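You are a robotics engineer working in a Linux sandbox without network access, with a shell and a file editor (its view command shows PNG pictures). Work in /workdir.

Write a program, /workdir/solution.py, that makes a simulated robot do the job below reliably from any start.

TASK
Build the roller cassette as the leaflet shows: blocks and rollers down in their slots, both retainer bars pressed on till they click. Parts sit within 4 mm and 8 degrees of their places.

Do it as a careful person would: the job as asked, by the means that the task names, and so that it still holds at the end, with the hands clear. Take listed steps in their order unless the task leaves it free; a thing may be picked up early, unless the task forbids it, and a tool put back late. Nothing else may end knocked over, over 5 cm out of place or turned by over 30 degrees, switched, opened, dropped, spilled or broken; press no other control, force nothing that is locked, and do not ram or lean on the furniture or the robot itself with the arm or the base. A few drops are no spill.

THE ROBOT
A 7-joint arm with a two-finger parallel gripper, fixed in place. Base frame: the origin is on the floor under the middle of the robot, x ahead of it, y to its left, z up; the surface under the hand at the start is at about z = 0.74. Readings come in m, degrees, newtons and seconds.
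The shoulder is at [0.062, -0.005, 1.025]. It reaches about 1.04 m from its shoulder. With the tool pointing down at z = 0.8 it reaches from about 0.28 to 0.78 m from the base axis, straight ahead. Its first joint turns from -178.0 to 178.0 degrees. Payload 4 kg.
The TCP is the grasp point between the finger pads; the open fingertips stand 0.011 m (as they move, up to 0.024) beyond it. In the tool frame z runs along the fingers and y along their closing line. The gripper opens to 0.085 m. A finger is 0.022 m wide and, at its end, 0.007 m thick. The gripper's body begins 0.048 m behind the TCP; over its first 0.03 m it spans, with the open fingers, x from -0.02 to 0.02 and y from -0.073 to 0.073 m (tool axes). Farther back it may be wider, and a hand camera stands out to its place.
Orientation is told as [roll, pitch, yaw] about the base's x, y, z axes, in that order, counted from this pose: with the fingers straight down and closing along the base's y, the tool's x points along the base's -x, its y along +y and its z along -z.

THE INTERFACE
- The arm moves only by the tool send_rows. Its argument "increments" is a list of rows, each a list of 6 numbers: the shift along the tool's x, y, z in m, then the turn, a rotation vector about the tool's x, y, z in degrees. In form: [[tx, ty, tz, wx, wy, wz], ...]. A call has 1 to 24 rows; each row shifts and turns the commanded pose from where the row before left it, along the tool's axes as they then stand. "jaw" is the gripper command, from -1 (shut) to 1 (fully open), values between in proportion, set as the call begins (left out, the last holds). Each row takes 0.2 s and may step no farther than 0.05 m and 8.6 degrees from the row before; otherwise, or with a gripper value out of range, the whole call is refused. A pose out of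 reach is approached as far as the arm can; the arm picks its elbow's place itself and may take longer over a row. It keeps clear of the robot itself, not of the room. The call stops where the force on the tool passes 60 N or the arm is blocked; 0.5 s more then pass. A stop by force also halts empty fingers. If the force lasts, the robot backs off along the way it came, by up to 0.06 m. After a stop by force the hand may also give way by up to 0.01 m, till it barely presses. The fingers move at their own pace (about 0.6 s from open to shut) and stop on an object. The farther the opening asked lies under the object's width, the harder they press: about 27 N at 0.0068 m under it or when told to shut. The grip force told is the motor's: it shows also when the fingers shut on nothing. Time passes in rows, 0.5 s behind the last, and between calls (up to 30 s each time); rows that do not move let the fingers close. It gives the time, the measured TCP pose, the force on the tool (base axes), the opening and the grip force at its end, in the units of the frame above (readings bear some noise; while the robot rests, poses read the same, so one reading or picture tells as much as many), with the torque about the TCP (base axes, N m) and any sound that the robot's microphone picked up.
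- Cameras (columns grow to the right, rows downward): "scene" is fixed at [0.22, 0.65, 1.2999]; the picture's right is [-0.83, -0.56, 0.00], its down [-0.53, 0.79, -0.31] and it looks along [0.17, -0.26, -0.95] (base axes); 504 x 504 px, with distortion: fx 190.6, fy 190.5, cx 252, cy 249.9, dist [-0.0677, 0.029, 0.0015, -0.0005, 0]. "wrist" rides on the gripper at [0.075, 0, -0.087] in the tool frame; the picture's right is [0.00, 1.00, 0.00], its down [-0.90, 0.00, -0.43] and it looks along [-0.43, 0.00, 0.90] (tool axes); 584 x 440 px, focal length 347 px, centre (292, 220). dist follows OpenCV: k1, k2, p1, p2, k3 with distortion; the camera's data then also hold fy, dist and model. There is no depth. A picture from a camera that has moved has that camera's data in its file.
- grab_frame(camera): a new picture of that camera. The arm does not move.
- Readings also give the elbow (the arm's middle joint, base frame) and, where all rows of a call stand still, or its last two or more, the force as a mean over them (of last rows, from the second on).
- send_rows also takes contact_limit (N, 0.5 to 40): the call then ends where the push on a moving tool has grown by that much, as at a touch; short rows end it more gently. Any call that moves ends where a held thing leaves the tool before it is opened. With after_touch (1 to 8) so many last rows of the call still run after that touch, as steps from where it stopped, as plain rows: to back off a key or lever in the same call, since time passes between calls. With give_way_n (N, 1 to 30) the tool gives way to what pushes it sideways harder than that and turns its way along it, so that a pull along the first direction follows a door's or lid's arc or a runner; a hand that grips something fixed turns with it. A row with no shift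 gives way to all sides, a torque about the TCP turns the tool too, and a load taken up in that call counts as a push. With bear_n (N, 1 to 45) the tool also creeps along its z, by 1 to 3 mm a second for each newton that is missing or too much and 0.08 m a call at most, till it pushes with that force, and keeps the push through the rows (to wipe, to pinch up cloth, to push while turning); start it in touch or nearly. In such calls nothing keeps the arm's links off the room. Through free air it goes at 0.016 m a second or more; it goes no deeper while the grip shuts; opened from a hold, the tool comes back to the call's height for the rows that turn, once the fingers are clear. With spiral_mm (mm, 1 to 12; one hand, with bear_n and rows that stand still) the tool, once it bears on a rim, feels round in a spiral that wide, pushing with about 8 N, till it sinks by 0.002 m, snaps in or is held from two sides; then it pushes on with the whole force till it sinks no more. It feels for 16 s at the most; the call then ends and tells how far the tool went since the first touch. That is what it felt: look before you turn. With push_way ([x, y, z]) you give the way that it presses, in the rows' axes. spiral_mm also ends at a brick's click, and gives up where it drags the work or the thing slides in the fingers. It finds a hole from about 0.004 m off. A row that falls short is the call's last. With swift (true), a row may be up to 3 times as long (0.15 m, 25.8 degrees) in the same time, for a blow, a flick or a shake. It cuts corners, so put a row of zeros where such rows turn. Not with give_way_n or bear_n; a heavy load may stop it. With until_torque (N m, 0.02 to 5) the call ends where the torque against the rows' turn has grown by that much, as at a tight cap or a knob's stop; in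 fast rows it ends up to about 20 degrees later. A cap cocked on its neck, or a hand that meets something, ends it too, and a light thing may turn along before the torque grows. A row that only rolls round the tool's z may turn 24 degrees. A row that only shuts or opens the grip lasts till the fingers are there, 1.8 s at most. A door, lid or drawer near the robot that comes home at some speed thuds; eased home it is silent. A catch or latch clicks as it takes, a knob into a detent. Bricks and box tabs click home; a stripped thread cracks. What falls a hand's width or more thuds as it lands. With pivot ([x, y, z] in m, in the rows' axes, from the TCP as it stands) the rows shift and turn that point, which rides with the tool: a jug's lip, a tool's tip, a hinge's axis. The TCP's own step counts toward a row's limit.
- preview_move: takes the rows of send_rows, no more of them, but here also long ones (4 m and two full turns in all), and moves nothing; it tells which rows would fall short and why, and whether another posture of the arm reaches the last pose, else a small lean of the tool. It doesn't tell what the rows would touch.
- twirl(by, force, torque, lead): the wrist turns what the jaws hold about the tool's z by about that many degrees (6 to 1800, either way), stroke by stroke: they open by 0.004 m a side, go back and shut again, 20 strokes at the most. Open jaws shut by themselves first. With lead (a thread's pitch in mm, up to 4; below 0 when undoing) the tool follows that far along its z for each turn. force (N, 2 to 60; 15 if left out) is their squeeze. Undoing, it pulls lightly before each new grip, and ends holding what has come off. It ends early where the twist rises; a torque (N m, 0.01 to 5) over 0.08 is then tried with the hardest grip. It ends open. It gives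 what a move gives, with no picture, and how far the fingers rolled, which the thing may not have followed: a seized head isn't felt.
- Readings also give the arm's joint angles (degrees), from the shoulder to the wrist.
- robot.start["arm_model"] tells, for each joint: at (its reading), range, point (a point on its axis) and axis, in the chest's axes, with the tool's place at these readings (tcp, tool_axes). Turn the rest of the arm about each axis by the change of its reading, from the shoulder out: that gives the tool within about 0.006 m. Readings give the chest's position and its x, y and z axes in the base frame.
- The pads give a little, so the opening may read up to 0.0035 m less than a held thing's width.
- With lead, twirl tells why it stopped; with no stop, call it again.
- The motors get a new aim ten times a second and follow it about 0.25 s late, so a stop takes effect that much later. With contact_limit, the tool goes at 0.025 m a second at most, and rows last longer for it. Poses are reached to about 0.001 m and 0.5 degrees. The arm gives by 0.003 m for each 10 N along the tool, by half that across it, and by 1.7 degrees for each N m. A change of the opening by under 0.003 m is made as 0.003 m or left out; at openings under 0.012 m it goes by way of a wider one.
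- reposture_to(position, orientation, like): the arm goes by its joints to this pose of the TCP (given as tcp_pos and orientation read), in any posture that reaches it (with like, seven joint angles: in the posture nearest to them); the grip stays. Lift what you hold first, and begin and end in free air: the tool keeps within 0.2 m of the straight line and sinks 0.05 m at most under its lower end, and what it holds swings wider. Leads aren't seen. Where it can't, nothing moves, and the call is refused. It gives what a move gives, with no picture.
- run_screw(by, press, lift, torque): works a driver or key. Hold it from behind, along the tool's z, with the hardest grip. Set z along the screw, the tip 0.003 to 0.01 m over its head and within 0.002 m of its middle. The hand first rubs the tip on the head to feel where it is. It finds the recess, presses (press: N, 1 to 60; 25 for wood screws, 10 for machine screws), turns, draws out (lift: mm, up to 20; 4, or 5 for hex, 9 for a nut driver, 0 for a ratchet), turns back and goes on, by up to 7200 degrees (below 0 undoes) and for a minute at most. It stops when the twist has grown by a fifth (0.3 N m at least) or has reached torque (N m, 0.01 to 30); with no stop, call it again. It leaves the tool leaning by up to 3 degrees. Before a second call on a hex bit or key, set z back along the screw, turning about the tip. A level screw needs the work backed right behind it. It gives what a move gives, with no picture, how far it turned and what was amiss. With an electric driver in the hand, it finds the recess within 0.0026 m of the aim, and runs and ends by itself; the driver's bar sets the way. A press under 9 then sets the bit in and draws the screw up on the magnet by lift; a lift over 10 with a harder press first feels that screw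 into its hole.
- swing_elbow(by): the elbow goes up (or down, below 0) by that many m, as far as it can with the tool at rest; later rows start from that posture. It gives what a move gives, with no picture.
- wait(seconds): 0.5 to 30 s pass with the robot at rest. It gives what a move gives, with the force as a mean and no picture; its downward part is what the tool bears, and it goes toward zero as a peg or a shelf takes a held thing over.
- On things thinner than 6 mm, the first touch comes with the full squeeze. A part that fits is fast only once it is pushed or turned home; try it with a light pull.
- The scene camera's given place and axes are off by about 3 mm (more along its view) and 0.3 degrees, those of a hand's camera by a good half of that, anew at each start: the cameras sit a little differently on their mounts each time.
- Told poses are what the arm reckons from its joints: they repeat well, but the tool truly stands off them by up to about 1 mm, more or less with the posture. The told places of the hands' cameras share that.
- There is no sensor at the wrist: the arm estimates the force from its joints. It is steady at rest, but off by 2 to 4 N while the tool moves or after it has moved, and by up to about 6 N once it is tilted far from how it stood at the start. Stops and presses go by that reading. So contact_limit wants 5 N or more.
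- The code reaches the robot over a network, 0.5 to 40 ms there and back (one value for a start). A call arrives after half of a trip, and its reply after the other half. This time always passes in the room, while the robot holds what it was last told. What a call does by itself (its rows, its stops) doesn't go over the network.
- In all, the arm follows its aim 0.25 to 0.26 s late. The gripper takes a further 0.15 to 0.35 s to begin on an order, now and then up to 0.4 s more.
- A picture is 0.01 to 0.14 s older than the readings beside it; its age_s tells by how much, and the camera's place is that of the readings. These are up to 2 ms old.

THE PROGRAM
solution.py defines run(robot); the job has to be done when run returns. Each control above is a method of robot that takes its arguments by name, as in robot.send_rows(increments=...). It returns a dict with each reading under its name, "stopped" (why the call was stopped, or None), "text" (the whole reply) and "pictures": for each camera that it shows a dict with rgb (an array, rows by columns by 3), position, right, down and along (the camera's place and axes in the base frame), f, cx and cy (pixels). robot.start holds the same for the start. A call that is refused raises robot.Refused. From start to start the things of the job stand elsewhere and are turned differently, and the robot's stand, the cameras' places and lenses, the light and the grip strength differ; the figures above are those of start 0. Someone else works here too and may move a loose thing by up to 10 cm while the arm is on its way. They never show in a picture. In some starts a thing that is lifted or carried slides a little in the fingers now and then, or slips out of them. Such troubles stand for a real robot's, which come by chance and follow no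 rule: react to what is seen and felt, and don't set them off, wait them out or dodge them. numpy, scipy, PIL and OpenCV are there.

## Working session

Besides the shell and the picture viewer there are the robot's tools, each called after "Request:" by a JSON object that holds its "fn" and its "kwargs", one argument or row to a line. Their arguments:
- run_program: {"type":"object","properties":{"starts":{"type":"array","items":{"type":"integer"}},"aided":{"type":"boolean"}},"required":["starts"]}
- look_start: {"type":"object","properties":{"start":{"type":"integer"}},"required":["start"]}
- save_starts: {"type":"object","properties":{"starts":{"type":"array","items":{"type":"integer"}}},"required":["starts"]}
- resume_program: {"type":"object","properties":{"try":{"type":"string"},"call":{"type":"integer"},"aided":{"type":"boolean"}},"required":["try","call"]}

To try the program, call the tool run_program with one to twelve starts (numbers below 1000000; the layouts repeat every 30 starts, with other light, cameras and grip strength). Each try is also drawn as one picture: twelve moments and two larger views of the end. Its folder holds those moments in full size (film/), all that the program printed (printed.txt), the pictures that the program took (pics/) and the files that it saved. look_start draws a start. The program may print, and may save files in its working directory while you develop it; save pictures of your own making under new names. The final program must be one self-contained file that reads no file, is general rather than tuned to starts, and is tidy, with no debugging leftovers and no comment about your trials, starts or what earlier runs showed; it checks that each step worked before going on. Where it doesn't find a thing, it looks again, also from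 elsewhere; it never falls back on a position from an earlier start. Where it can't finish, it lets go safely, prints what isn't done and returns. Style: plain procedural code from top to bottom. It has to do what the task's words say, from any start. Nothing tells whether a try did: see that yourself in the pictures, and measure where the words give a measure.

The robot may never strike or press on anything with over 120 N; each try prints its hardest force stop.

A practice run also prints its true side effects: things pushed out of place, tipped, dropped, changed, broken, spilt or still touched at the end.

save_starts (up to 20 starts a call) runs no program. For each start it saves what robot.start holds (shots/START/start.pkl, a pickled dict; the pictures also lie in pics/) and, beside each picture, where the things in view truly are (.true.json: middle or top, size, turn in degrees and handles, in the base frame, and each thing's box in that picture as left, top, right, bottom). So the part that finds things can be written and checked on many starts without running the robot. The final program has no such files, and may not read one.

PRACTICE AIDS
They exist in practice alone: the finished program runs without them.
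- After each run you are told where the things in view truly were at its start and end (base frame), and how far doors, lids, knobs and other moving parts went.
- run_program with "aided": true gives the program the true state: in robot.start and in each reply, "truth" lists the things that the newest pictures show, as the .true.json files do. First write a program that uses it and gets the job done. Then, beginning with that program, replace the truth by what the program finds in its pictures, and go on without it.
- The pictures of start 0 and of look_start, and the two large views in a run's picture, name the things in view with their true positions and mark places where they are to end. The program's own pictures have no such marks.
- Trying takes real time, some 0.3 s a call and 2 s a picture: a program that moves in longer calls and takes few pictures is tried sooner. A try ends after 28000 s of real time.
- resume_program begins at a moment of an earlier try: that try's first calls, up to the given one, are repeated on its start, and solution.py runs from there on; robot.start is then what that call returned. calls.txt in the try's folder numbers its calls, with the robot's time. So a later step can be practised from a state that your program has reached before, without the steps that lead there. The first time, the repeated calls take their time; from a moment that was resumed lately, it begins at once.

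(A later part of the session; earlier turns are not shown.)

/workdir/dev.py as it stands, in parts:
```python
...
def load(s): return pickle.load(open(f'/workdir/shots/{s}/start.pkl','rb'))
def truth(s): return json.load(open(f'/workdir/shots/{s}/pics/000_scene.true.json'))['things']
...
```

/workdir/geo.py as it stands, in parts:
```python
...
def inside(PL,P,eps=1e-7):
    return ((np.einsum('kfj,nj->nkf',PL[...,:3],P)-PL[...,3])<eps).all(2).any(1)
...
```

```bash
mkdir -p /workdir/src; cd /workdir; cat > src/a_geometry.py <<'E'
"""Builds the roller cassette in the leaflet's order: low blocks, metal rollers, tall blocks,
rubber rollers, the adhesive roll and the two retainer bars.

Things are found by fitting edge models to the hand camera's pictures. Poses are 4 x 4 matrices
in metres, angles are degrees, and the shapes are given in millimetres. A block's x runs along
its notch, a bar's y along its length, and the x of a roller or the frame along the roller axis.
"""
from itertools import product
from types import SimpleNamespace

import cv2
import numpy as np
from scipy.spatial import ConvexHull
from scipy.spatial.transform import Rotation

MM = 0.001
SIDES = (-1, 1)


# ---------------------------------------------------------------- poses

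def pose(x=0.0, y=0.0, z=0.0, yaw=0.0, pitch=0.0, roll=0.0):
    T = np.eye(4)
    T[:3, :3] = Rotation.from_euler("xyz", [roll, pitch, yaw], degrees=True).as_matrix()
    T[:3, 3] = x, y, z
    return T


def screw(step):
    """The pose for a shift and a rotation vector in degrees."""
    T = pose(*step[:3])
    T[:3, :3] = Rotation.from_rotvec(step[3:], degrees=True).as_matrix()
    return T


def step_between(A, B):
    """The shift and rotation vector, in A's axes, that lead to B."""
    D = inverse(A) @ B
    return np.r_[D[:3, 3], Rotation.from_matrix(D[:3, :3]).as_rotvec(degrees=True)]


def inverse(T):
    return np.linalg.inv(T)


def apply(T, points):
    return np.asarray(points) @ T[:3, :3].T + T[:3, 3]


def norm(v):
    return np.linalg.norm(v, axis=-1)


def wrap(angle):
    return (angle + 180) % 360 - 180


def heading(v):
    return np.degrees(np.arctan2(v[1], v[0]))


def apart(A, B):
    """The distance between two poses, seen from above."""
    return norm(A[:2, 3] - B[:2, 3])


DOWN = pose(pitch=180)


# ---------------------------------------------------------------- shapes

def slab(x, y, z, top_x=None, top_y=None):
    """The corners of a box, whose top may be narrowed to a chamfer."""
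    rings = ((x, y, z[0]), (top_x or x, top_y or y, z[1]))
    return MM * np.array([[sorted(xs)[i], sorted(ys)[j], height] for xs, ys, height in rings
                          for i, j in ((0, 0), (1, 0), (1, 1), (0, 1))])


def ring(x, radius, count):
    angles = np.arange(count) * 2 * np.pi / count
    return np.c_[np.full(count, x), radius * np.cos(angles), radius * np.sin(angles)]


def faces_of(corners):
    return np.unique(ConvexHull(corners).equations.round(7), axis=0)


def outside_by(solids, points):
    """How far each point lies outside the nearest of some convex solids."""
    return np.min([(points @ f[:, :3].T + f[:, 3]).max(1) for f in solids], axis=0)


def build_model(slabs=(), rods=(), spacing=1.5):
    """A thing made of slabs and of rods along x (from, to, radius), with points on its edges."""
    spacing, rods = spacing * MM, np.array(rods) * MM
    hulls = list(slabs) + [np.r_[ring(a, r, 16), ring(b, r, 16)] for a, b, r in rods]
    solids = [faces_of(hull) for hull in hulls]
    points, tangents = [], []
    for corners, i in product(slabs, range(4)):
        for a, b in (corners[[i, (i + 1) % 4]], corners[[i + 4, (i + 1) % 4 + 4]], corners[[i, i + 4]]):
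            count = int(norm(b - a) / spacing + 0.3)
            points += [a + (b - a) * (k + 0.5) / count for k in range(count)]
            tangents += [(b - a) / norm(b - a)] * count
    for a, b, radius in rods:
        for x in (a, b):
            rim = ring(x, radius, int(2 * np.pi * radius / spacing))
            points += list(rim)
            tangents += list(np.cross([1, 0, 0], rim) / radius)
    points, tangents = np.array(points), np.array(tangents)
    # Seams where two solids meet flush, and buried edges, don't show.
    u = np.cross(tangents, [0.31, 0.57, 0.76])
    u /= norm(u)[:, None]
    v = np.cross(tangents, u)
    filled = sum(outside_by(solids, points + 0.1 * MM * (u * np.cos(a) + v * np.sin(a))) < 0
                 for a in np.arange(24) * np.pi / 12)
    shown = (abs(filled - 12) > 1) & (filled < 23)
    corners = np.concatenate(hulls)
    return SimpleNamespace(solids=solids, points=points[shown], tangents=tangents[shown], rods=rods,
                           spacing=spacing, low=corners.min(0), high=corners.max(0))


def frame_model():
    slabs = [slab((-110, 110), (-60, 60), (0, 7.5))]
    for s in SIDES:
        x = (80 * s, 90 * s)
        slabs.append(slab(x, (-12, 12), (7.5, 64)))
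        for q in SIDES:
            slabs.append(slab(x, (12 * q, 30 * q), (7.5, 12)))
            for a, b, foot in ((30, 50, 7.5), (4.35, 12, 64)):
                slabs.append(slab(x, (a * q, b * q), (foot, 82)))
                slabs.append(slab(x, (a * q, b * q), (82, 84), (81.8 * s, 88.2 * s),
                                  ((a + 1.8) * q, (b - 1.8) * q)))
    return build_model(slabs, spacing=2)


def block_model(floor, height):
    slabs = []
    for x, half in (((-9.4, -5.25), 13), ((-5.25, 5.25), 8.65), ((5.25, 9.4), 13)):
        slabs.append(slab(x, (-half, half), (0, floor)))
        for q in SIDES:
            y = (4.3 * q, half * q)
            slabs.append(slab(x, y, (floor, height - 1.5)))
            slabs.append(slab(x, y, (height - 1.5, height), x, (5.8 * q, half * q)))
    return build_model(slabs, spacing=1.2)


def roller_model(radius, collar):
    return build_model(rods=[(-55, 55, radius), (-97, 97, 4),
                             (collar - 3, collar, 6.5), (-collar, 3 - collar, 6.5)])


def cradle_model():
    slabs = [slab((-97, 97), (-132.5, 132.5), (0, 5))]
    ends = [-132.5] + [y + 4.5 * s for y in CRADLE_SEATS for s in SIDES] + [132.5]
    for s in SIDES:
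        slabs.append(slab((83 * s, 91 * s), (-132.5, 132.5), (5, 26)))
        slabs += [slab((83 * s, 91 * s), ends[k:k + 2], (26, 32)) for k in range(0, len(ends), 2)]
    return build_model(slabs, spacing=3)


def leaflet_model():
    card = apply(pose(z=2 * MM, roll=60), slab((-213, 213), (0, 305), (-2, 0)))
    return build_model([card], spacing=6)


CRADLE_SEATS = (-108.5, -58.5, -8.5, 41.5, 101.5)
MODELS = {
    "frame": frame_model(),
    "cradle": cradle_model(),
    "leaflet": leaflet_model(),
    "low block": block_model(6, 14.5),
    "tall block": block_model(16, 26.5),
    "metal roller": roller_model(12, 73),
    "rubber roller": roller_model(12, 73),
    "adhesive roll": roller_model(22, 77),
    "retainer bar": build_model([slab((-8, 8), (-50, 50), (0, 11)), slab((-7.2, 7.2), (-24.5, 24.5), (11, 18))]),
}


def thing(kind, T):
    return SimpleNamespace(kind=kind, model=MODELS[kind], pose=T)


def fingertip(gap):
    """How far the fingertips stand beyond the TCP; they swing on an arc."""
    return np.sqrt(0.0575 ** 2 - (gap / 2 - 0.0057) ** 2) - 0.033


def finger_slabs(gap):
    """The pads, knuckles and links of both fingers, in the tool's axes."""
    y, tip = gap / 2 / MM, fingertip(gap) / MM
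    slabs = []
    for s in SIDES:
        slabs.append(slab((-11, 11), (y * s, (y + 7) * s), (tip - 38, tip)))
        slabs.append(slab((-14, 14), ((y + 3) * s, (y + 32) * s), (tip - 52, tip - 5),
                          (-8, 8), ((y + 5) * s, (y + 10) * s)))
        slabs.append(slab((-20, 20), (8 * s, 68 * s), (-75, tip - 42), (-20, 20), ((y + 3) * s, (y + 31) * s)))
    return slabs
E
cat > src/b_vision.py <<'E'


# ---------------------------------------------------------------- pictures

def make_view(picture, tool, mount, gap):
    """A hand camera picture with its place, its edge field and the part that the fingers leave free."""
    image = cv2.GaussianBlur(picture["rgb"].astype(np.float32), (0, 0), 0.7)
    view = SimpleNamespace(image=image, tool=tool, camera=tool @ mount, f=picture["f"],
                           centre=np.array([picture["cx"], picture["cy"]]) - 0.5, field=edge_field(image))
    free = np.zeros(image.shape[:2], np.uint8)
    free[2:-2, 2:-2] = 1
    view.inside = free.copy()
    for corners in finger_slabs(gap):
        outline = project(view, apply(tool, corners)).round().astype(np.int32)
        cv2.fillConvexPoly(free, cv2.convexHull(outline), 0)
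    view.free = cv2.erode(free, np.ones((5, 5), np.uint8))
    return view


def edge_field(image):
    """Per pixel, the edge's normal at twice its angle; clear edges have length 1, grain nearly 0."""
    gradient = cv2.Sobel(image, cv2.CV_32F, 1, 0) + 1j * cv2.Sobel(image, cv2.CV_32F, 0, 1)
    power = (abs(gradient) ** 2).sum(2)
    field = (gradient ** 2).sum(2) / (power + 6 * np.median(power) + 40)
    return np.dstack([field.real, field.imag]).astype(np.float32)


def project(view, points):
    local = apply(inverse(view.camera), points)
    return view.centre + view.f * local[..., :2] / np.maximum(local[..., 2:], 1e-3)


def onto_level(view, pixels, z):
    """Where the rays through some pixels meet the level z."""
    flat = (np.asarray(pixels, float) - view.centre) / view.f
    rays = np.concatenate([flat, np.ones_like(flat[..., :1])], -1) @ view.camera[:3, :3].T
    return view.camera[:3, 3] + rays * (z - view.camera[2, 3]) / np.minimum(rays[..., 2:], -1e-3)


def sample(image, pixels, how=cv2.INTER_LINEAR):
    """The image at a table of pixel positions; zero beyond its border."""
    return cv2.remap(image, pixels.astype(np.float32), None, how)


def unmasked(mask, pixels):
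    return sample(mask, pixels[None], cv2.INTER_NEAREST)[0] > 0


def hidden_by(model, points, eye):
    hidden = np.zeros(len(points), bool)
    for faces in model.solids:
        here = points @ faces[:, :3].T + faces[:, 3] + 0.05 * MM
        slope = faces[:, :3] @ eye + faces[:, 3] + 0.05 * MM - here
        crossing = -here / np.where(abs(slope) < 1e-12, 1e-12, slope)
        hidden |= np.where(slope < 0, crossing, 0).max(1).clip(0) < np.where(slope > 0, crossing, 1).min(1).clip(None, 1)
    return hidden


def visible_edges(view, model, T, others=(), held=False):
    """The model's edge points that the view shows, with their pixels, normals and weights."""
    eye = apply(inverse(T), view.camera[:3, 3])
    points, tangents = [model.points], [model.tangents]
    for a, b, radius in model.rods:
        x = np.arange(a + model.spacing / 2, b, model.spacing)
        for s in SIDES:
            angle = np.arctan2(eye[2], eye[1]) + s * np.arccos(min(1, radius / norm(eye[1:])))
            points.append(np.c_[x, np.tile(radius * np.array([np.cos(angle), np.sin(angle)]), (len(x), 1))])
            tangents.append(np.tile([1.0, 0, 0], (len(x), 1)))
    points, tangents = np.concatenate(points), np.concatenate(tangents)
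    world = apply(T, points)
    pixels = project(view, world)
    shown = unmasked(view.inside if held else view.free, pixels) & ~hidden_by(model, points, eye)
    for other in others:
        back = inverse(other.pose)
        shown[shown] = ~hidden_by(other.model, apply(back, world[shown]), apply(back, view.camera[:3, 3]))
    points, pixels = points[shown], pixels[shown]
    along = project(view, apply(T, points + 0.01 * model.spacing * tangents[shown])) - pixels
    length = norm(along) + 1e-9
    return SimpleNamespace(points=points, pixels=pixels, normals=along[:, ::-1] * [-1, 1] / length[:, None],
                           weights=np.minimum(100 * length / 3, 1))


def agreement(field, edges, shifts):
    """For each shift in pixels, how well the picture's edges lie along the model's (up to 1)."""
    if edges.weights.sum() < 5:
        return np.zeros(len(shifts))
    nx, ny = edges.normals.T
    wanted = np.c_[nx * nx - ny * ny, 2 * nx * ny] * edges.weights[:, None] / edges.weights.sum()
    return (sample(field, edges.pixels[None] + np.asarray(shifts)[:, None]) * wanted).sum((1, 2))


def score(view, model, T, others=(), held=False):
    return agreement(view.field, visible_edges(view, model, T, others, held), [[0, 0]])[0]


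def nearest_edges(image, pixels, normals, span):
    """How far along its normal the picture's edge lies from each pixel, and how strong it is."""
    steps = np.arange(-span - 1.5, span + 1.6, 0.5)
    line = pixels[:, None] + steps[None, :, None] * normals[:, None]
    sideways = (normals[:, ::-1] * [-1, 1])[:, None]
    profile = sum(sample(image, line + k * sideways, cv2.INTER_CUBIC) for k in (-1, 0, 1)) / 3
    slope = norm(profile[:, 2:] - profile[:, :-2])
    before, here, after, steps = slope[:, :-2], slope[:, 1:-1], slope[:, 2:], steps[2:-2]
    merit = ((here >= before) & (here > after)) * np.sqrt(here) * np.exp(-0.5 * (steps / (0.6 * span)) ** 2)
    best = np.arange(len(pixels)), merit.argmax(1)
    bend = np.minimum(before[best] - 2 * here[best] + after[best], -1e-6)
    return steps[best[1]] + 0.25 * (before[best] - after[best]) / bend, here[best] * (merit[best] > 0)


def fit(view, model, start, freedom, others=(), held=False, spans=(4, 3, 2, 1.5, 1.5)):
    """Draws a pose onto the picture's edges.

    freedom tells how far it may be expected to lie from start: mm along, then degrees about its own axes.
    """
    scale = np.array(freedom, float) * [MM, MM, MM, 1, 1, 1]
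    x = np.zeros(6)
    for span in spans:
        edges = visible_edges(view, model, start @ screw(x * scale), others, held)
        if len(edges.points) < 10:
            break
        offsets, strength = nearest_edges(view.image, edges.pixels, edges.normals, span)
        trust = edges.weights * np.clip((strength - 2) / 10, 0, 1) ** 2

        def misses(x):
            pixels = project(view, apply(start @ screw(x * scale), edges.points))
            return ((pixels - edges.pixels) * edges.normals).sum(1) - offsets

        for _ in range(2):
            r = misses(x)
            J = np.stack([(misses(x + 1e-3 * e) - r) / 1e-3 for e in np.eye(6)], 1)
            w = trust / (1 + (r / (0.3 * span)) ** 2)
            x = x - np.linalg.solve(J.T @ (J * w[:, None]) + np.eye(6), J.T @ (w * r) + x)
    return start @ screw(x * scale)


def calibrate(view, gap):
    """The camera's true place on the tool, from the edges of the wide open finger pads."""
    y = gap / 2 / MM
    lines = [((11, 6.6, -24), (11, 6.6, -13), 8), ((11, 1.53, -24), (11, 1.53, 7.5), 20),
             ((11, 2.1, -24.85), (11, 6, -24.85), 6), ((11, 2.1, 9.1), (11, 6, 9.1), 6),
             ((-10.9, 0, -8), (-10.9, 0, 6), 12), ((11, 6.6, 4), (11, 6.6, 8), 5)]
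    points, tangents = [], []
    for (a, b, count), s in product(lines, SIDES):
        a, b = (np.add(end, [0, y, 0]) * [1, s, 1] * MM for end in (a, b))
        points += list(np.linspace(a, b, count))
        tangents += [(b - a) / norm(b - a)] * count
    pads = SimpleNamespace(points=np.array(points), tangents=np.array(tangents), solids=[], rods=[], spacing=2 * MM)
    tries = [fit(view, pads, view.tool @ pose(x, 0, z), (2, 2, 2, 0.15, 0.15, 0.15), held=True,
                 spans=(8, 6, 4, 3, 2, 1.5, 1.5)) for x, z in product((-2 * MM, 0, 2 * MM), repeat=2)]
    seen = max(tries, key=lambda T: score(view, pads, T, held=True))
    return inverse(seen) @ view.camera, score(view, pads, seen, held=True)


# ---------------------------------------------------------------- finding the large things

def level_fields(views, levels, middle, half, cell):
    """Maps of the edges as they would lie on each level, averaged over the views."""
    steps = np.arange(-half, half, cell / 2)
    x, y = np.meshgrid(middle[0] + steps, middle[1] + steps)
    fields = {}
    for z in levels:
        total, count = 0, 0
        for view in views:
            pixels = project(view, np.dstack([x, y, np.full_like(x, z)]))
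            free = cv2.erode(sample(view.free, pixels, cv2.INTER_NEAREST), np.ones((3, 3), np.uint8))[..., None]
            gradient_x, gradient_y = (np.gradient(pixels, axis=axis) for axis in (1, 0))
            field = sample(view.field, pixels)
            normal = np.sqrt(field[..., 0] + 1j * field[..., 1])
            on_level = sum(unit * (normal.real * g[..., 0] + normal.imag * g[..., 1])
                           for unit, g in ((1, gradient_x), (1j, gradient_y)))
            field = (on_level * abs(normal) / (abs(on_level) + 1e-9)) ** 2
            total, count = total + free * np.dstack([field.real, field.imag]), count + free
        fields[z] = cv2.GaussianBlur((total / np.maximum(count, 1)).astype(np.float32), (0, 0), 1.2)[::2, ::2]
    return fields


def rectangle(x, y, z):
    corners = [(x[0], y[0]), (x[1], y[0]), (x[1], y[1]), (x[0], y[1])]
    return [(corners[i], corners[(i + 1) % 4], z) for i in range(4)]


# The level lines (from, to, height) by which each large thing is sought, and the turn after which it repeats.
SIGNATURES = {
    "frame": (180, rectangle((-110, 110), (-60, 60), 7.5) + [
        line for s, q in product(SIDES, SIDES) for y, z in (((30, 50), 82), ((4, 12), 82), ((12, 30), 12))
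        for line in 2 * rectangle((80 * s, 90 * s), (y[0] * q, y[1] * q), z)]),
    "cradle": (360, [((x, -132), (x, 132), 31) for x in (-91, -83, 83, 91)] + [
        line for y, r in zip(CRADLE_SEATS, (12, 12, 12, 12, 23)) for line in 2 * rectangle((-55, 55), (y - r, y + r), 31)]),
    "leaflet": (360, [((-213, y / 2), (213, y / 2), round(2 + 0.866 * y)) for y in (0, 0, 9, 92, 176, 259, 305)] + [
        ((x, y / 2 - 10), (x, y / 2 + 10), round(2 + 0.866 * y)) for x in (-213, -68, 68, 213) for y in (9, 92, 176, 259)]),
}


def seek_large(views, kind, table, middle, half, count=4):
    """The likeliest poses of a large thing within a square of the table."""
    cell, (period, lines) = 3 * MM, SIGNATURES[kind]
    levels = sorted({z for _, _, z in lines})
    fields = level_fields(views, [table + z * MM for z in levels], middle, half, cell)
    reach = int(max(norm(np.array(line[:2])).max() for line in lines) * MM / cell) + 2
    found = []
    for yaw in np.arange(0, period, 2.0):
        kernels = {z: np.zeros((2 * reach + 1, 2 * reach + 1), np.complex64) for z in levels}
        for a, b, z in lines:
            a, b = (complex(*end) * np.exp(1j * np.radians(yaw)) * MM / cell for end in (a, b))
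            steps = int(abs(b - a) * 2) + 1
            spots = a + (b - a) * (np.arange(steps) + 0.5) / steps + reach * (1 + 1j)
            np.add.at(kernels[z], (spots.imag.round().astype(int), spots.real.round().astype(int)),
                      -(b - a) ** 2 / abs(b - a) / steps)
        votes = sum(cv2.filter2D(fields[table + z * MM][..., k], -1, part.copy(), borderType=cv2.BORDER_CONSTANT)
                    for z in levels for k, part in enumerate((kernels[z].real, kernels[z].imag)))
        row, column = np.unravel_index(votes.argmax(), votes.shape)
        found.append((votes.max(), pose(middle[0] - half + column * cell, middle[1] - half + row * cell, table, yaw)))
    best = []
    for _, T in sorted(found, key=lambda entry: -entry[0]):
        if all(apart(T, U) > 0.01 or abs(step_between(T, U)[5]) > 8 for U in best):
            best.append(T)
    return best[:count]
E
cat > src/c_motion.py <<'E'


# ---------------------------------------------------------------- moving

WRIST = 0.3095
ARM_REACH = 0.728


class Unfinished(Exception):
    pass


def tool_pose(reading):
    roll, pitch, yaw = reading["orientation"]
    return pose(*reading["tcp_pos"], yaw, pitch, roll) @ DOWN


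def bearing(job, T):
    """The direction of a pose from the shoulder."""
    return heading(T[:3, 3] - job.shoulder)


def stretch(job, T):
    """The distance from shoulder to wrist that a tool pose asks for."""
    return norm(apply(T, [0, 0, -WRIST]) - job.shoulder)


def twist(job, T):
    """Roughly the last joint's angle for a tool pose."""
    return wrap(heading(T[:3, 1]) + 90 - bearing(job, T))


def within_reach(job, T):
    """The pose, drawn toward the shoulder as far as is needed to reach it."""
    wrist = apply(T, [0, 0, -WRIST]) - job.shoulder
    allowed = np.sqrt(max(ARM_REACH ** 2 - wrist[2] ** 2, 0))
    return pose(*(wrist[:2] * min(0, allowed / norm(wrist[:2]) - 1))) @ T


def follow(job, poses, **options):
    """Sends the tool through poses, one to a row. Tells whether it got through."""
    for first in range(0, len(poses), 24):
        batch = poses[first:first + 24]
        rows = [step_between(A, B).round(6).tolist() for A, B in zip([job.aim] + batch, batch)]
        job.reading = job.robot.send_rows(increments=rows, **options)
        job.tool, job.aim = tool_pose(job.reading), batch[-1]
        miss = step_between(job.aim, job.tool)
        if job.reading["stopped"] or norm(miss[:3]) > 3 * MM or norm(miss[3:]) > 2:
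            job.aim = job.tool
            return False
    return True


def line(A, B, stride=0.03):
    step = step_between(A, B)
    count = int(max(norm(step[:3]) / stride, norm(step[3:]) / 7)) + 1
    return [A @ screw(step * (k + 1) / count) for k in range(count)]


def arc(job, A, B):
    """Poses round the robot from A to B, turning the way that the last joint allows."""
    joint = job.reading["joint angles"][6]
    turn = twist(job, B) - joint - wrap(twist(job, A) - joint)
    swing = wrap(bearing(job, B) - bearing(job, A))
    hub = pose(*job.shoulder[:2])
    rest = step_between(A, hub @ pose(yaw=-swing) @ inverse(hub) @ B @ pose(yaw=turn))
    count = int(max((np.radians(abs(swing)) * 0.8 + norm(rest[:3])) / 0.04,
                    (abs(swing + turn) + norm(rest[3:]) + 0.4 * abs(turn)) / 7)) + 1
    shares = np.arange(1, count) / count
    return [within_reach(job, hub @ pose(yaw=swing * k) @ inverse(hub) @ A @ screw(rest * k) @ pose(yaw=-turn * k))
            for k in shares] + [B]


def move(job, T, stride=0.03, **options):
    return follow(job, line(job.aim, T, stride), **options)


def travel(job, T, **options):
    """Goes to a pose at a height that clears the frame, and comes to rest there."""
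    def raised(U):
        return within_reach(job, pose(z=max(0, job.table + 0.155 - U[2, 3])) @ U)

    start, end = raised(job.aim), raised(T)
    poses = line(job.aim, start) + arc(job, start, end) + line(end, T) + [T]
    return follow(job, poses, **options)


def set_jaw(job, gap):
    """Brings the fingers to an opening, or onto what lies between them."""
    follow(job, [job.aim], jaw=float(np.clip(gap / 0.0428 - 1, -1, 1)))
    return job.reading["finger_gap"]


def look(job):
    picture = job.robot.grab_frame(camera="wrist")["pictures"]["wrist"]
    return make_view(picture, job.tool, job.mount, job.reading["finger_gap"])


def begin(robot):
    start, picture = robot.start, robot.start["pictures"]["wrist"]
    job = SimpleNamespace(robot=robot, reading=start, tool=tool_pose(start), aim=tool_pose(start), table=0.74,
                          frame=None, cradle=None, leaflet=None, loose=[], placed=[])
    chest = np.eye(4)
    chest[:3, :3], chest[:3, 3] = np.transpose(start["chest axes"]), start["chest position"]
    joints = start["arm_model"]["point"]
    job.shoulder = apply(chest, [joints[0][0], joints[0][1], joints[1][2]])
    camera = pose(*picture["position"])
    camera[:3, :3] = Rotation.from_matrix(np.c_[picture["right"], picture["down"], picture["along"]]).as_matrix()
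    job.mount = inverse(job.tool) @ camera
    view = make_view(picture, job.tool, job.mount, start["finger_gap"])
    job.mount, quality = calibrate(view, start["finger_gap"])
    print('calib', quality, job.mount[:3, 3])
    return job


def station(job, direction, radius, height, facing):
    """A tool pose above the table, with the camera looking that far round from straight outward."""
    return pose(*job.shoulder[:2], job.table, direction) @ pose(radius, 0, height, facing) @ DOWN
E
cat > t_cal.py <<'E'
from dev import *
import time
exec(''.join(open(f).read() for f in sorted(glob.glob('src/[abc]_*.py'))))
for s in range(30):
    d=load(s); p=d['pictures']['scene']; a=p['position']+p['along']*(0.74-p['position'][2])/p['along'][2]
    f=truth(s)[0]['centre']; print(s,'aim az %.0f r %.2f frame az %.0f'%(heading(a-[.06,0,0]),norm(a[:2]-[.06,0]),heading(np.array(f)-[.06,0,0])),end=' ')
    job=begin(SimpleNamespace(start=d))
E
time python3 t_cal.py
```

```text
0 aim az 62 r 0.56 frame az 56 calib 0.9744589804704848 [ 7.51894232e-02  1.94900139e-05 -8.75802075e-02]
1 aim az 11 r 0.72 frame az 7 calib 0.9309161640788643 [ 0.07745974  0.00084488 -0.08705854]
2 aim az 42 r 0.59 frame az 55 calib 0.9554676902342011 [ 0.0735212  -0.00217893 -0.08488085]
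3 aim az 41 r 0.31 frame az 46 calib 0.943472000888544 [ 0.0741889   0.00063847 -0.08828847]
4 aim az 60 r 0.40 frame az 59 calib 0.9489650154921222 [ 7.51130127e-02 -3.62595023e-05 -8.74421856e-02]
5 aim az 75 r 0.40 frame az 60 calib 0.9367379129394953 [ 0.07468526  0.00038283 -0.08702082]
6 aim az 71 r 0.62 frame az 62 calib 0.841504823021503 [ 0.07555426  0.00097841 -0.08585435]
7 aim az 68 r 0.48 frame az 51 calib 0.8823173783264145 [ 0.07676241 -0.00055002 -0.08689334]
8 aim az 72 r 0.33 frame az 54 calib 0.9355194408782629 [ 0.07449614 -0.00040008 -0.08378945]
9 aim az 60 r 0.61 frame az 50 calib 0.9413191206217428 [ 0.07712269  0.00068567 -0.08338834]
10 aim az 61 r 0.53 frame az 64 calib 0.9657405058057114 [ 0.07413105  0.00128526 -0.08518993]
11 aim az 44 r 0.46 frame az 50 calib 0.9609007952120661 [ 0.07357705  0.00020818 -0.08443843]
12 aim az 72 r 0.44 frame az 64 calib 0.818462585173708 [ 0.07347602 -0.00040631 -0.08142206]
13 aim az 67 r 0.49 frame az 48 calib 0.8849839124017003 [ 0.07616255  0.00090735 -0.08496374]
14 aim az 22 r 0.49 frame az 33 calib 0.9590650954475627 [ 0.07595849  0.00030565 -0.08637419]
15 aim az 53 r 0.54 frame az 43 calib 0.9000922186213005 [ 0.07479575  0.00064871 -0.08556402]
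16 aim az 48 r 0.39 frame az 54 calib 0.9695387860649711 [ 0.07639077 -0.00050785 -0.08603687]
17 aim az 48 r 0.49 frame az 58 calib 0.9290929356056443 [ 0.07461138 -0.00095067 -0.08557429]
18 aim az 13 r 0.50 frame az 13 calib 0.952924350751643 [ 0.07537632  0.00231521 -0.08943164]
19 aim az 50 r 0.65 frame az 45 calib 0.9720270545086982 [ 0.07613279 -0.00071673 -0.08696368]
20 aim az 64 r 0.43 frame az 50 calib 0.9389117972342246 [ 0.0757952   0.00011877 -0.08599547]
21 aim az 55 r 0.52 frame az 43 calib 0.9482450962817703 [ 0.07525177  0.00104388 -0.08688341]
22 aim az 23 r 0.45 frame az 46 calib 0.9450639326749042 [ 0.07691983  0.00236652 -0.08441362]
23 aim az 58 r 0.41 frame az 49 calib 0.9317426925647756 [ 0.07487744 -0.00114258 -0.08709759]
24 aim az 56 r 0.50 frame az 42 calib 0.9197840618217169 [ 0.07609208 -0.0005256  -0.08751693]
25 aim az 59 r 0.47 frame az 49 calib 0.9080903120984138 [ 0.07599142 -0.00040315 -0.08663076]
26 aim az 63 r 0.43 frame az 66 calib 0.8480420446504497 [ 0.07460684  0.00072055 -0.08631931]
27 aim az 60 r 0.42 frame az 42 calib 0.9404852604160228 [ 0.07452716  0.00020032 -0.0838924 ]
28 aim az 65 r 0.46 frame az 54 calib 0.926699919427173 [ 0.07372527 -0.00106617 -0.08271544]
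29 aim az 48 r 0.34 frame az 49 calib 0.9332875235982727 [ 0.07279026  0.00141799 -0.08297934]
real	0m5.786s
user	0m5.326s
sys	0m0.316s
```

```bash
cd /workdir; python3 - <<'E'
s=open('src/b_vision.py').read()
a=s.index('def make_view'); b=s.index('def edge_field')
s=s[:a]+'''def camera_pose(picture):
    T = pose(*picture["position"])
    T[:3, :3] = Rotation.from_matrix(np.c_[picture["right"], picture["down"], picture["along"]]).as_matrix()
    return T


def make_view(picture, camera, tool=None, gap=None):
    """A picture without distortion, with its place, its edge field and the part that the fingers leave free."""
    f, cx, cy = picture["f"], picture["cx"] - 0.5, picture["cy"] - 0.5
    image = picture["rgb"].astype(np.float32)
    if "dist" in picture:
        lens = np.array([[f, 0, cx], [0, picture["fy"], cy], [0, 0, 1]])
        image = cv2.undistort(image, lens, np.array(picture["dist"], float), None,
                              np.array([[f, 0, cx], [0, f, cy], [0, 0, 1]]))
    image = cv2.GaussianBlur(image, (0, 0), 0.7)
    view = SimpleNamespace(image=image, camera=camera, tool=tool, f=f, centre=np.array([cx, cy]),
                           field=edge_field(image), inside=np.zeros(image.shape[:2], np.uint8))
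    view.inside[4:-4, 4:-4] = 1
    fingers = np.zeros_like(view.inside)
    for corners in [] if tool is None else finger_slabs(gap):
        outline = project(view, apply(tool, corners)).round().astype(np.int32)
        cv2.fillConvexPoly(fingers, cv2.convexHull(outline), 1)
    view.free = view.inside * (1 - cv2.dilate(fingers, np.ones((5, 5), np.uint8)))
    return view


'''+s[b:]
open('src/b_vision.py','w').write(s)
s=open('src/c_motion.py').read()
s=s.replace('make_view(picture, job.tool, job.mount, job.reading["finger_gap"])','make_view(picture, job.tool @ job.mount, job.tool, job.reading["finger_gap"])')
a=s.index('    camera = pose(*picture'); b=s.index('    job.mount, quality')
s=s[:a]+'    view = make_view(picture, camera_pose(picture), job.tool, start["finger_gap"])\n'+s[b:]
s=s.replace("    print('calib', quality, job.mount[:3, 3])\n","")
open('src/c_motion.py','w').write(s)
E
cat > t_scene.py <<'E'
from dev import *
import time
exec(''.join(open(f).read() for f in sorted(glob.glob('src/[abc]_*.py'))))
for s in range(30):
    d=load(s); p=d['pictures']['scene']; a=p['position']+p['along']*(0.74-p['position'][2])/p['along'][2]
    v=make_view(p,camera_pose(p)); T=truth(s); t0=time.time()
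    f=T[0]; ro=[t for t in T if 'roll' in t['name']]; c=np.array(ro[2]['centre'])
    print(s,end=' ')
    for kind in ('frame','cradle','leaflet'):
        B=seek_large([v],kind,.74,a,.6,2)
        if kind=='frame': print('F',[(round(norm(b[:2,3]-f['centre'][:2])*1e3),round(wrap(2*(heading(b[:3,0])-f['yaw']))/2)) for b in B],end=' ')
        elif kind=='cradle': print('C',[(round(norm(apply(b,[0,-.0085,0])[:2]-c[:2])*1e3),round(wrap(heading(b[:3,0])-ro[2]['yaw']))) for b in B],end=' ')
        else: print('L',[(b[:2,3].round(3).tolist(),round(heading(b[:3,0])),round(float(score(v,MODELS[kind],b)),2)) for b in B[:1]],end=' ')
    print('%.1fs'%(time.time()-t0))
E
time python3 t_scene.py
```

```text
Still running in the background as job /tmp/bash_jobs.1000/044737ba2444 (pid 1512).
```

```bash
cat /tmp/bash_jobs.1000/044737ba2444/stdout /tmp/bash_jobs.1000/044737ba2444/stderr; top -bn1 | head -12 | tail -6
```

```text
  PID USER      PR  NI    VIRT    RES    SHR S  %CPU  %MEM     TIME+ COMMAND
 1516 agent     20   0  660776 199912  52944 R 103.5   4.9   9:56.80 python3.13
  677 root      20   0       0      0      0 I   4.9   0.0   0:07.84 kdamond.0
    1 root      10 -10   65624  13120   9956 S   0.0   0.3   0:09.34 process_a+
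    2 root      20   0       0      0      0 S   0.0   0.0   0:00.00 kthreadd
    3 root      20   0       0      0      0 S   0.0   0.0   0:00.00 pool_work+
```

```bash
cd /workdir; kill -- -$(cat /tmp/bash_jobs.1000/044737ba2444/pid); python3 - <<'E'
s=open('src/b_vision.py').read()
a=s.index('def level_fields'); b=s.index('def rectangle')
s=s[:a]+'''def level_field(views, z, x, y):
    """The edges of some views as they would lie on the level z, over a grid."""
    total, count = 0, 0
    for view in views:
        pixels = project(view, np.dstack([x, y, np.full_like(x, z)]))
        free = sample(view.free, pixels, cv2.INTER_NEAREST)
        field = sample(view.field, pixels)
        normal = np.sqrt(field[..., 0] + 1j * field[..., 1])
        by_y, by_x = np.gradient(pixels, axis=(0, 1))
        on_level = sum(unit * (normal.real * g[..., 0] + normal.imag * g[..., 1])
                       for unit, g in ((1, by_x), (1j, by_y)))
        total = total + free * (on_level * abs(normal) / (abs(on_level) + 1e-9)) ** 2
        count = count + free
    return gaussian_filter(total / np.maximum(count, 1), 1.3).astype(np.complex64)


'''+s[b:]
a=s.index('def seek_large'); b=s.index('    best = []\n    for _, T in sorted(found')
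s=s[:a]+'''def seek_large(views, kind, table, middle, count=4):
    """The likeliest poses of a large thing on the table round a point."""
    cell, size, (period, lines) = 3.5 * MM, 384, SIGNATURES[kind]
    steps = (np.arange(2 * size) - size) * cell / 2
    x, y = np.meshgrid(middle[0] + steps, middle[1] + steps)
    spectra = {z: fft2(level_field(views, table + z * MM, x, y)[::2, ::2]) for z in {z for _, _, z in lines}}
    found = []
    for yaw in np.arange(0, period, 2.0):
        kernels = {z: np.zeros((size, size), np.complex64) for z in spectra}
        for a, b, z in lines:
            a, b = (complex(*end) * np.exp(1j * np.radians(yaw)) * MM / cell for end in (a, b))
            parts = int(abs(b - a) * 2) + 1
            spots = a + (b - a) * (np.arange(parts) + 0.5) / parts
            np.add.at(kernels[z], (spots.imag.round().astype(int), spots.real.round().astype(int)),
                      -(b - a) ** 2 / abs(b - a) / parts)
        votes = ifft2(sum(spectra[z] * fft2(kernels[z]).conj() for z in spectra)).real
        row, column = np.unravel_index(votes.argmax(), votes.shape)
        found.append((votes.max(), pose(middle[0] + steps[2 * column], middle[1] + steps[2 * row], table, yaw)))
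'''+s[b:]
open('src/b_vision.py','w').write(s)
s=open('src/a_geometry.py').read()
s=s.replace('from scipy.spatial import ConvexHull','from scipy.fft import fft2, ifft2\nfrom scipy.ndimage import gaussian_filter\nfrom scipy.spatial import ConvexHull')
open('src/a_geometry.py','w').write(s)
E
sed -i 's/a,.6,2)/a,2)/' t_scene.py; time timeout 500 python3 -u t_scene.py
```

```text
0 F [(5, 0), (273, -48)] C [(3, 1), (1, -179)] L [([-0.006, 0.902], -136, 0.38)] 8.0s
1 F [(5, 0), (307, -88)] C [(7, -1), (18, -179)] L [([0.764, 0.192], -96, 0.74)] 8.0s
2 F [(288, 84), (271, 88)] C [(5, -1), (5, 179)] L [([0.412, 0.61], -48, 0.8)] 7.4s
3 F [(1, 0), (372, 36)] C [(6, -1), (29, 179)] L [([0.261, -0.066], 44, 0.74)] 8.0s
4 F [(4, -1), (298, 41)] C [(7, 0), (31, -180)] L [([0.267, -0.098], 46, 0.63)] 8.0s
5 F [(3, 0), (311, 70)] C [(1, 0), (29, -180)] L [([0.155, -0.212], 46, 0.52)] 8.2s
6 F [(288, 60), (296, 56)] C [(8, 2), (31, -178)] L [([0.532, 0.669], -52, 0.91)] 5.3s
7 F [(311, -2), (329, 4)] C [(6, 0), (3, -180)] L [([0.639, 0.714], 140, 0.57)] 5.5s
8 F [(307, 73), (5, -1)] C [(1, 1), (2, 179)] L [([-0.035, -0.176], 64, 0.56)] 5.2s
9 F [(3, 0), (302, -34)] C [(3, 2), (30, -178)] L [([0.08, 0.927], -134, 0.9)] 5.1s
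10 F [(5, 1), (323, 9)] C [(3, 0), (22, -180)] L [([-0.116, 0.939], -136, 0.85)] 5.7s
11 F [(5, -1), (294, 33)] C [(4, -1), (27, 179)] L [([0.859, 0.637], 134, 0.86)] 7.9s
12 F [(3, 1), (325, -3)] C [(24, -179), (3, 1)] L [([-0.215, 0.683], -46, 0.61)] 8.1s
13 F [(5, 1), (202, -87)] C [(2, 1), (25, -179)] L [([0.075, 0.83], -134, 0.48)] 8.0s
14 F [(1, -1), (388, -17)] C [(3, 0), (1, -180)] L [([0.255, -0.078], 46, 0.58)] 8.2s
15 F [(4, 0), (309, 18)] C [(4, -1), (4, 179)] L [([0.546, -0.075], -44, 0.36)] 7.1s
16 F [(1, 1), (277, -29)] C [(23, -179), (6, 1)] L [([0.263, -0.085], 46, 0.64)] 7.9s
17 F [(4, 1), (208, -77)] C [(7, 0), (27, -178)] L [([0.856, 0.717], 136, 0.81)] 8.0s
18 F [(3, 0), (309, 22)] C [(1, 0), (26, -180)] L [([0.738, 0.205], -102, 0.85)] 8.2s
19 F [(12, 0), (289, -6)] C [(12, 0), (39, -180)] L [([0.744, 0.899], 136, 0.95)] 7.9s
20 F [(2, 0), (281, -6)] C [(2, 0), (25, -180)] L [([0.282, 0.127], -46, 0.49)] 7.9s
21 F [(5, 0), (293, -12)] C [(7, 0), (19, -180)] L [([0.259, -0.091], 46, 0.75)] 8.1s
22 F [(364, -83), (325, -77)] C [(11, 1), (8, -177)] L [([-0.154, 0.633], -88, 0.79)] 7.9s
23 F [(3, -1), (295, 7)] C [(2, -1), (2, 179)] L [([0.831, 0.622], 126, 0.51)] 7.9s
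24 F [(4, -1), (292, -21)] C [(4, -1), (25, 179)] L [([0.251, 0.223], -44, 0.74)] 8.0s
25 F [(6, 0), (318, 8)] C [(8, 0), (5, -180)] L [([-0.245, 0.009], -126, 0.23)] 8.0s
26 F [(255, -13), (7, 1)] C [(5, 0), (29, -180)] L [([-0.213, 0.062], -136, 0.32)] 8.0s
27 F [(371, 44), (379, 38)] C [(5, -1), (24, 179)] L [([-0.264, -0.018], -126, 0.23)] 6.6s
28 F [(6, -1), (270, 3)] C [(5, 0), (26, -180)] L [([0.196, -0.059], 46, 0.45)] 5.8s
29 F [(284, 83), (292, -87)] C [(4, -1), (5, -179)] L [([0.819, 0.752], 134, 0.59)] 6.6s
real	3m42.743s
user	3m34.809s
sys	0m9.879s
```

```bash
cd /workdir; cat > dbg.py <<'E'


import pickle as _pickle
_look, _n = look, [0]
def look(job, tag=''):
    picture = job.robot.grab_frame(camera="wrist")["pictures"]["wrist"]
    _n[0] += 1
    with open('v%03d.pkl' % _n[0], 'wb') as f:
        _pickle.dump(dict(picture=picture, tool=job.tool, mount=job.mount, gap=job.reading["finger_gap"], tag=tag, table=job.table,
            things=[(t.kind, t.pose) for t in [job.frame, job.cradle, job.leaflet] + job.loose + job.placed if t is not None]), f)
    return make_view(picture, job.tool @ job.mount, job.tool, job.reading["finger_gap"])
E
cat src/[abc]_*.py dbg.py > solution.py; cat >> solution.py <<'E'
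def run(robot):
    job=begin(robot); T=robot.start['truth']
    P=lambda t:pose(t['centre'][0],t['centre'][1],.74,t['yaw'])
    c=P([t for t in T if t['name']=='metal roller'][1]); az=bearing(job,c)
    for d in (22,-3,-28,-53):
        ok=travel(job,station(job,az+d,.56,.33,-90)); look(job,'survey')
        if not ok: print('short',d,job.reading['text'])
    set_jaw(job,.036); seen=set()
    for t in T:
        if t['name'] in seen or t['name']=='cassette frame' or norm(P(t)[:2,3]-[.06,0])>.7: continue
        seen.add(t['name'])
        c=[P(t)@pose(z=.09+.02*('roll' in t['name']),yaw=y+(0 if 'roll' in t['name'] else 90))@DOWN for y in (0,180)]
        ok=travel(job,min(c,key=lambda U:abs(twist(job,U)))); look(job,t['name'])
        if not ok: print('short',job.reading['text'])
    print(job.reading['joint angles'],job.reading['time_s'])
E
```

```text
(no output)
```

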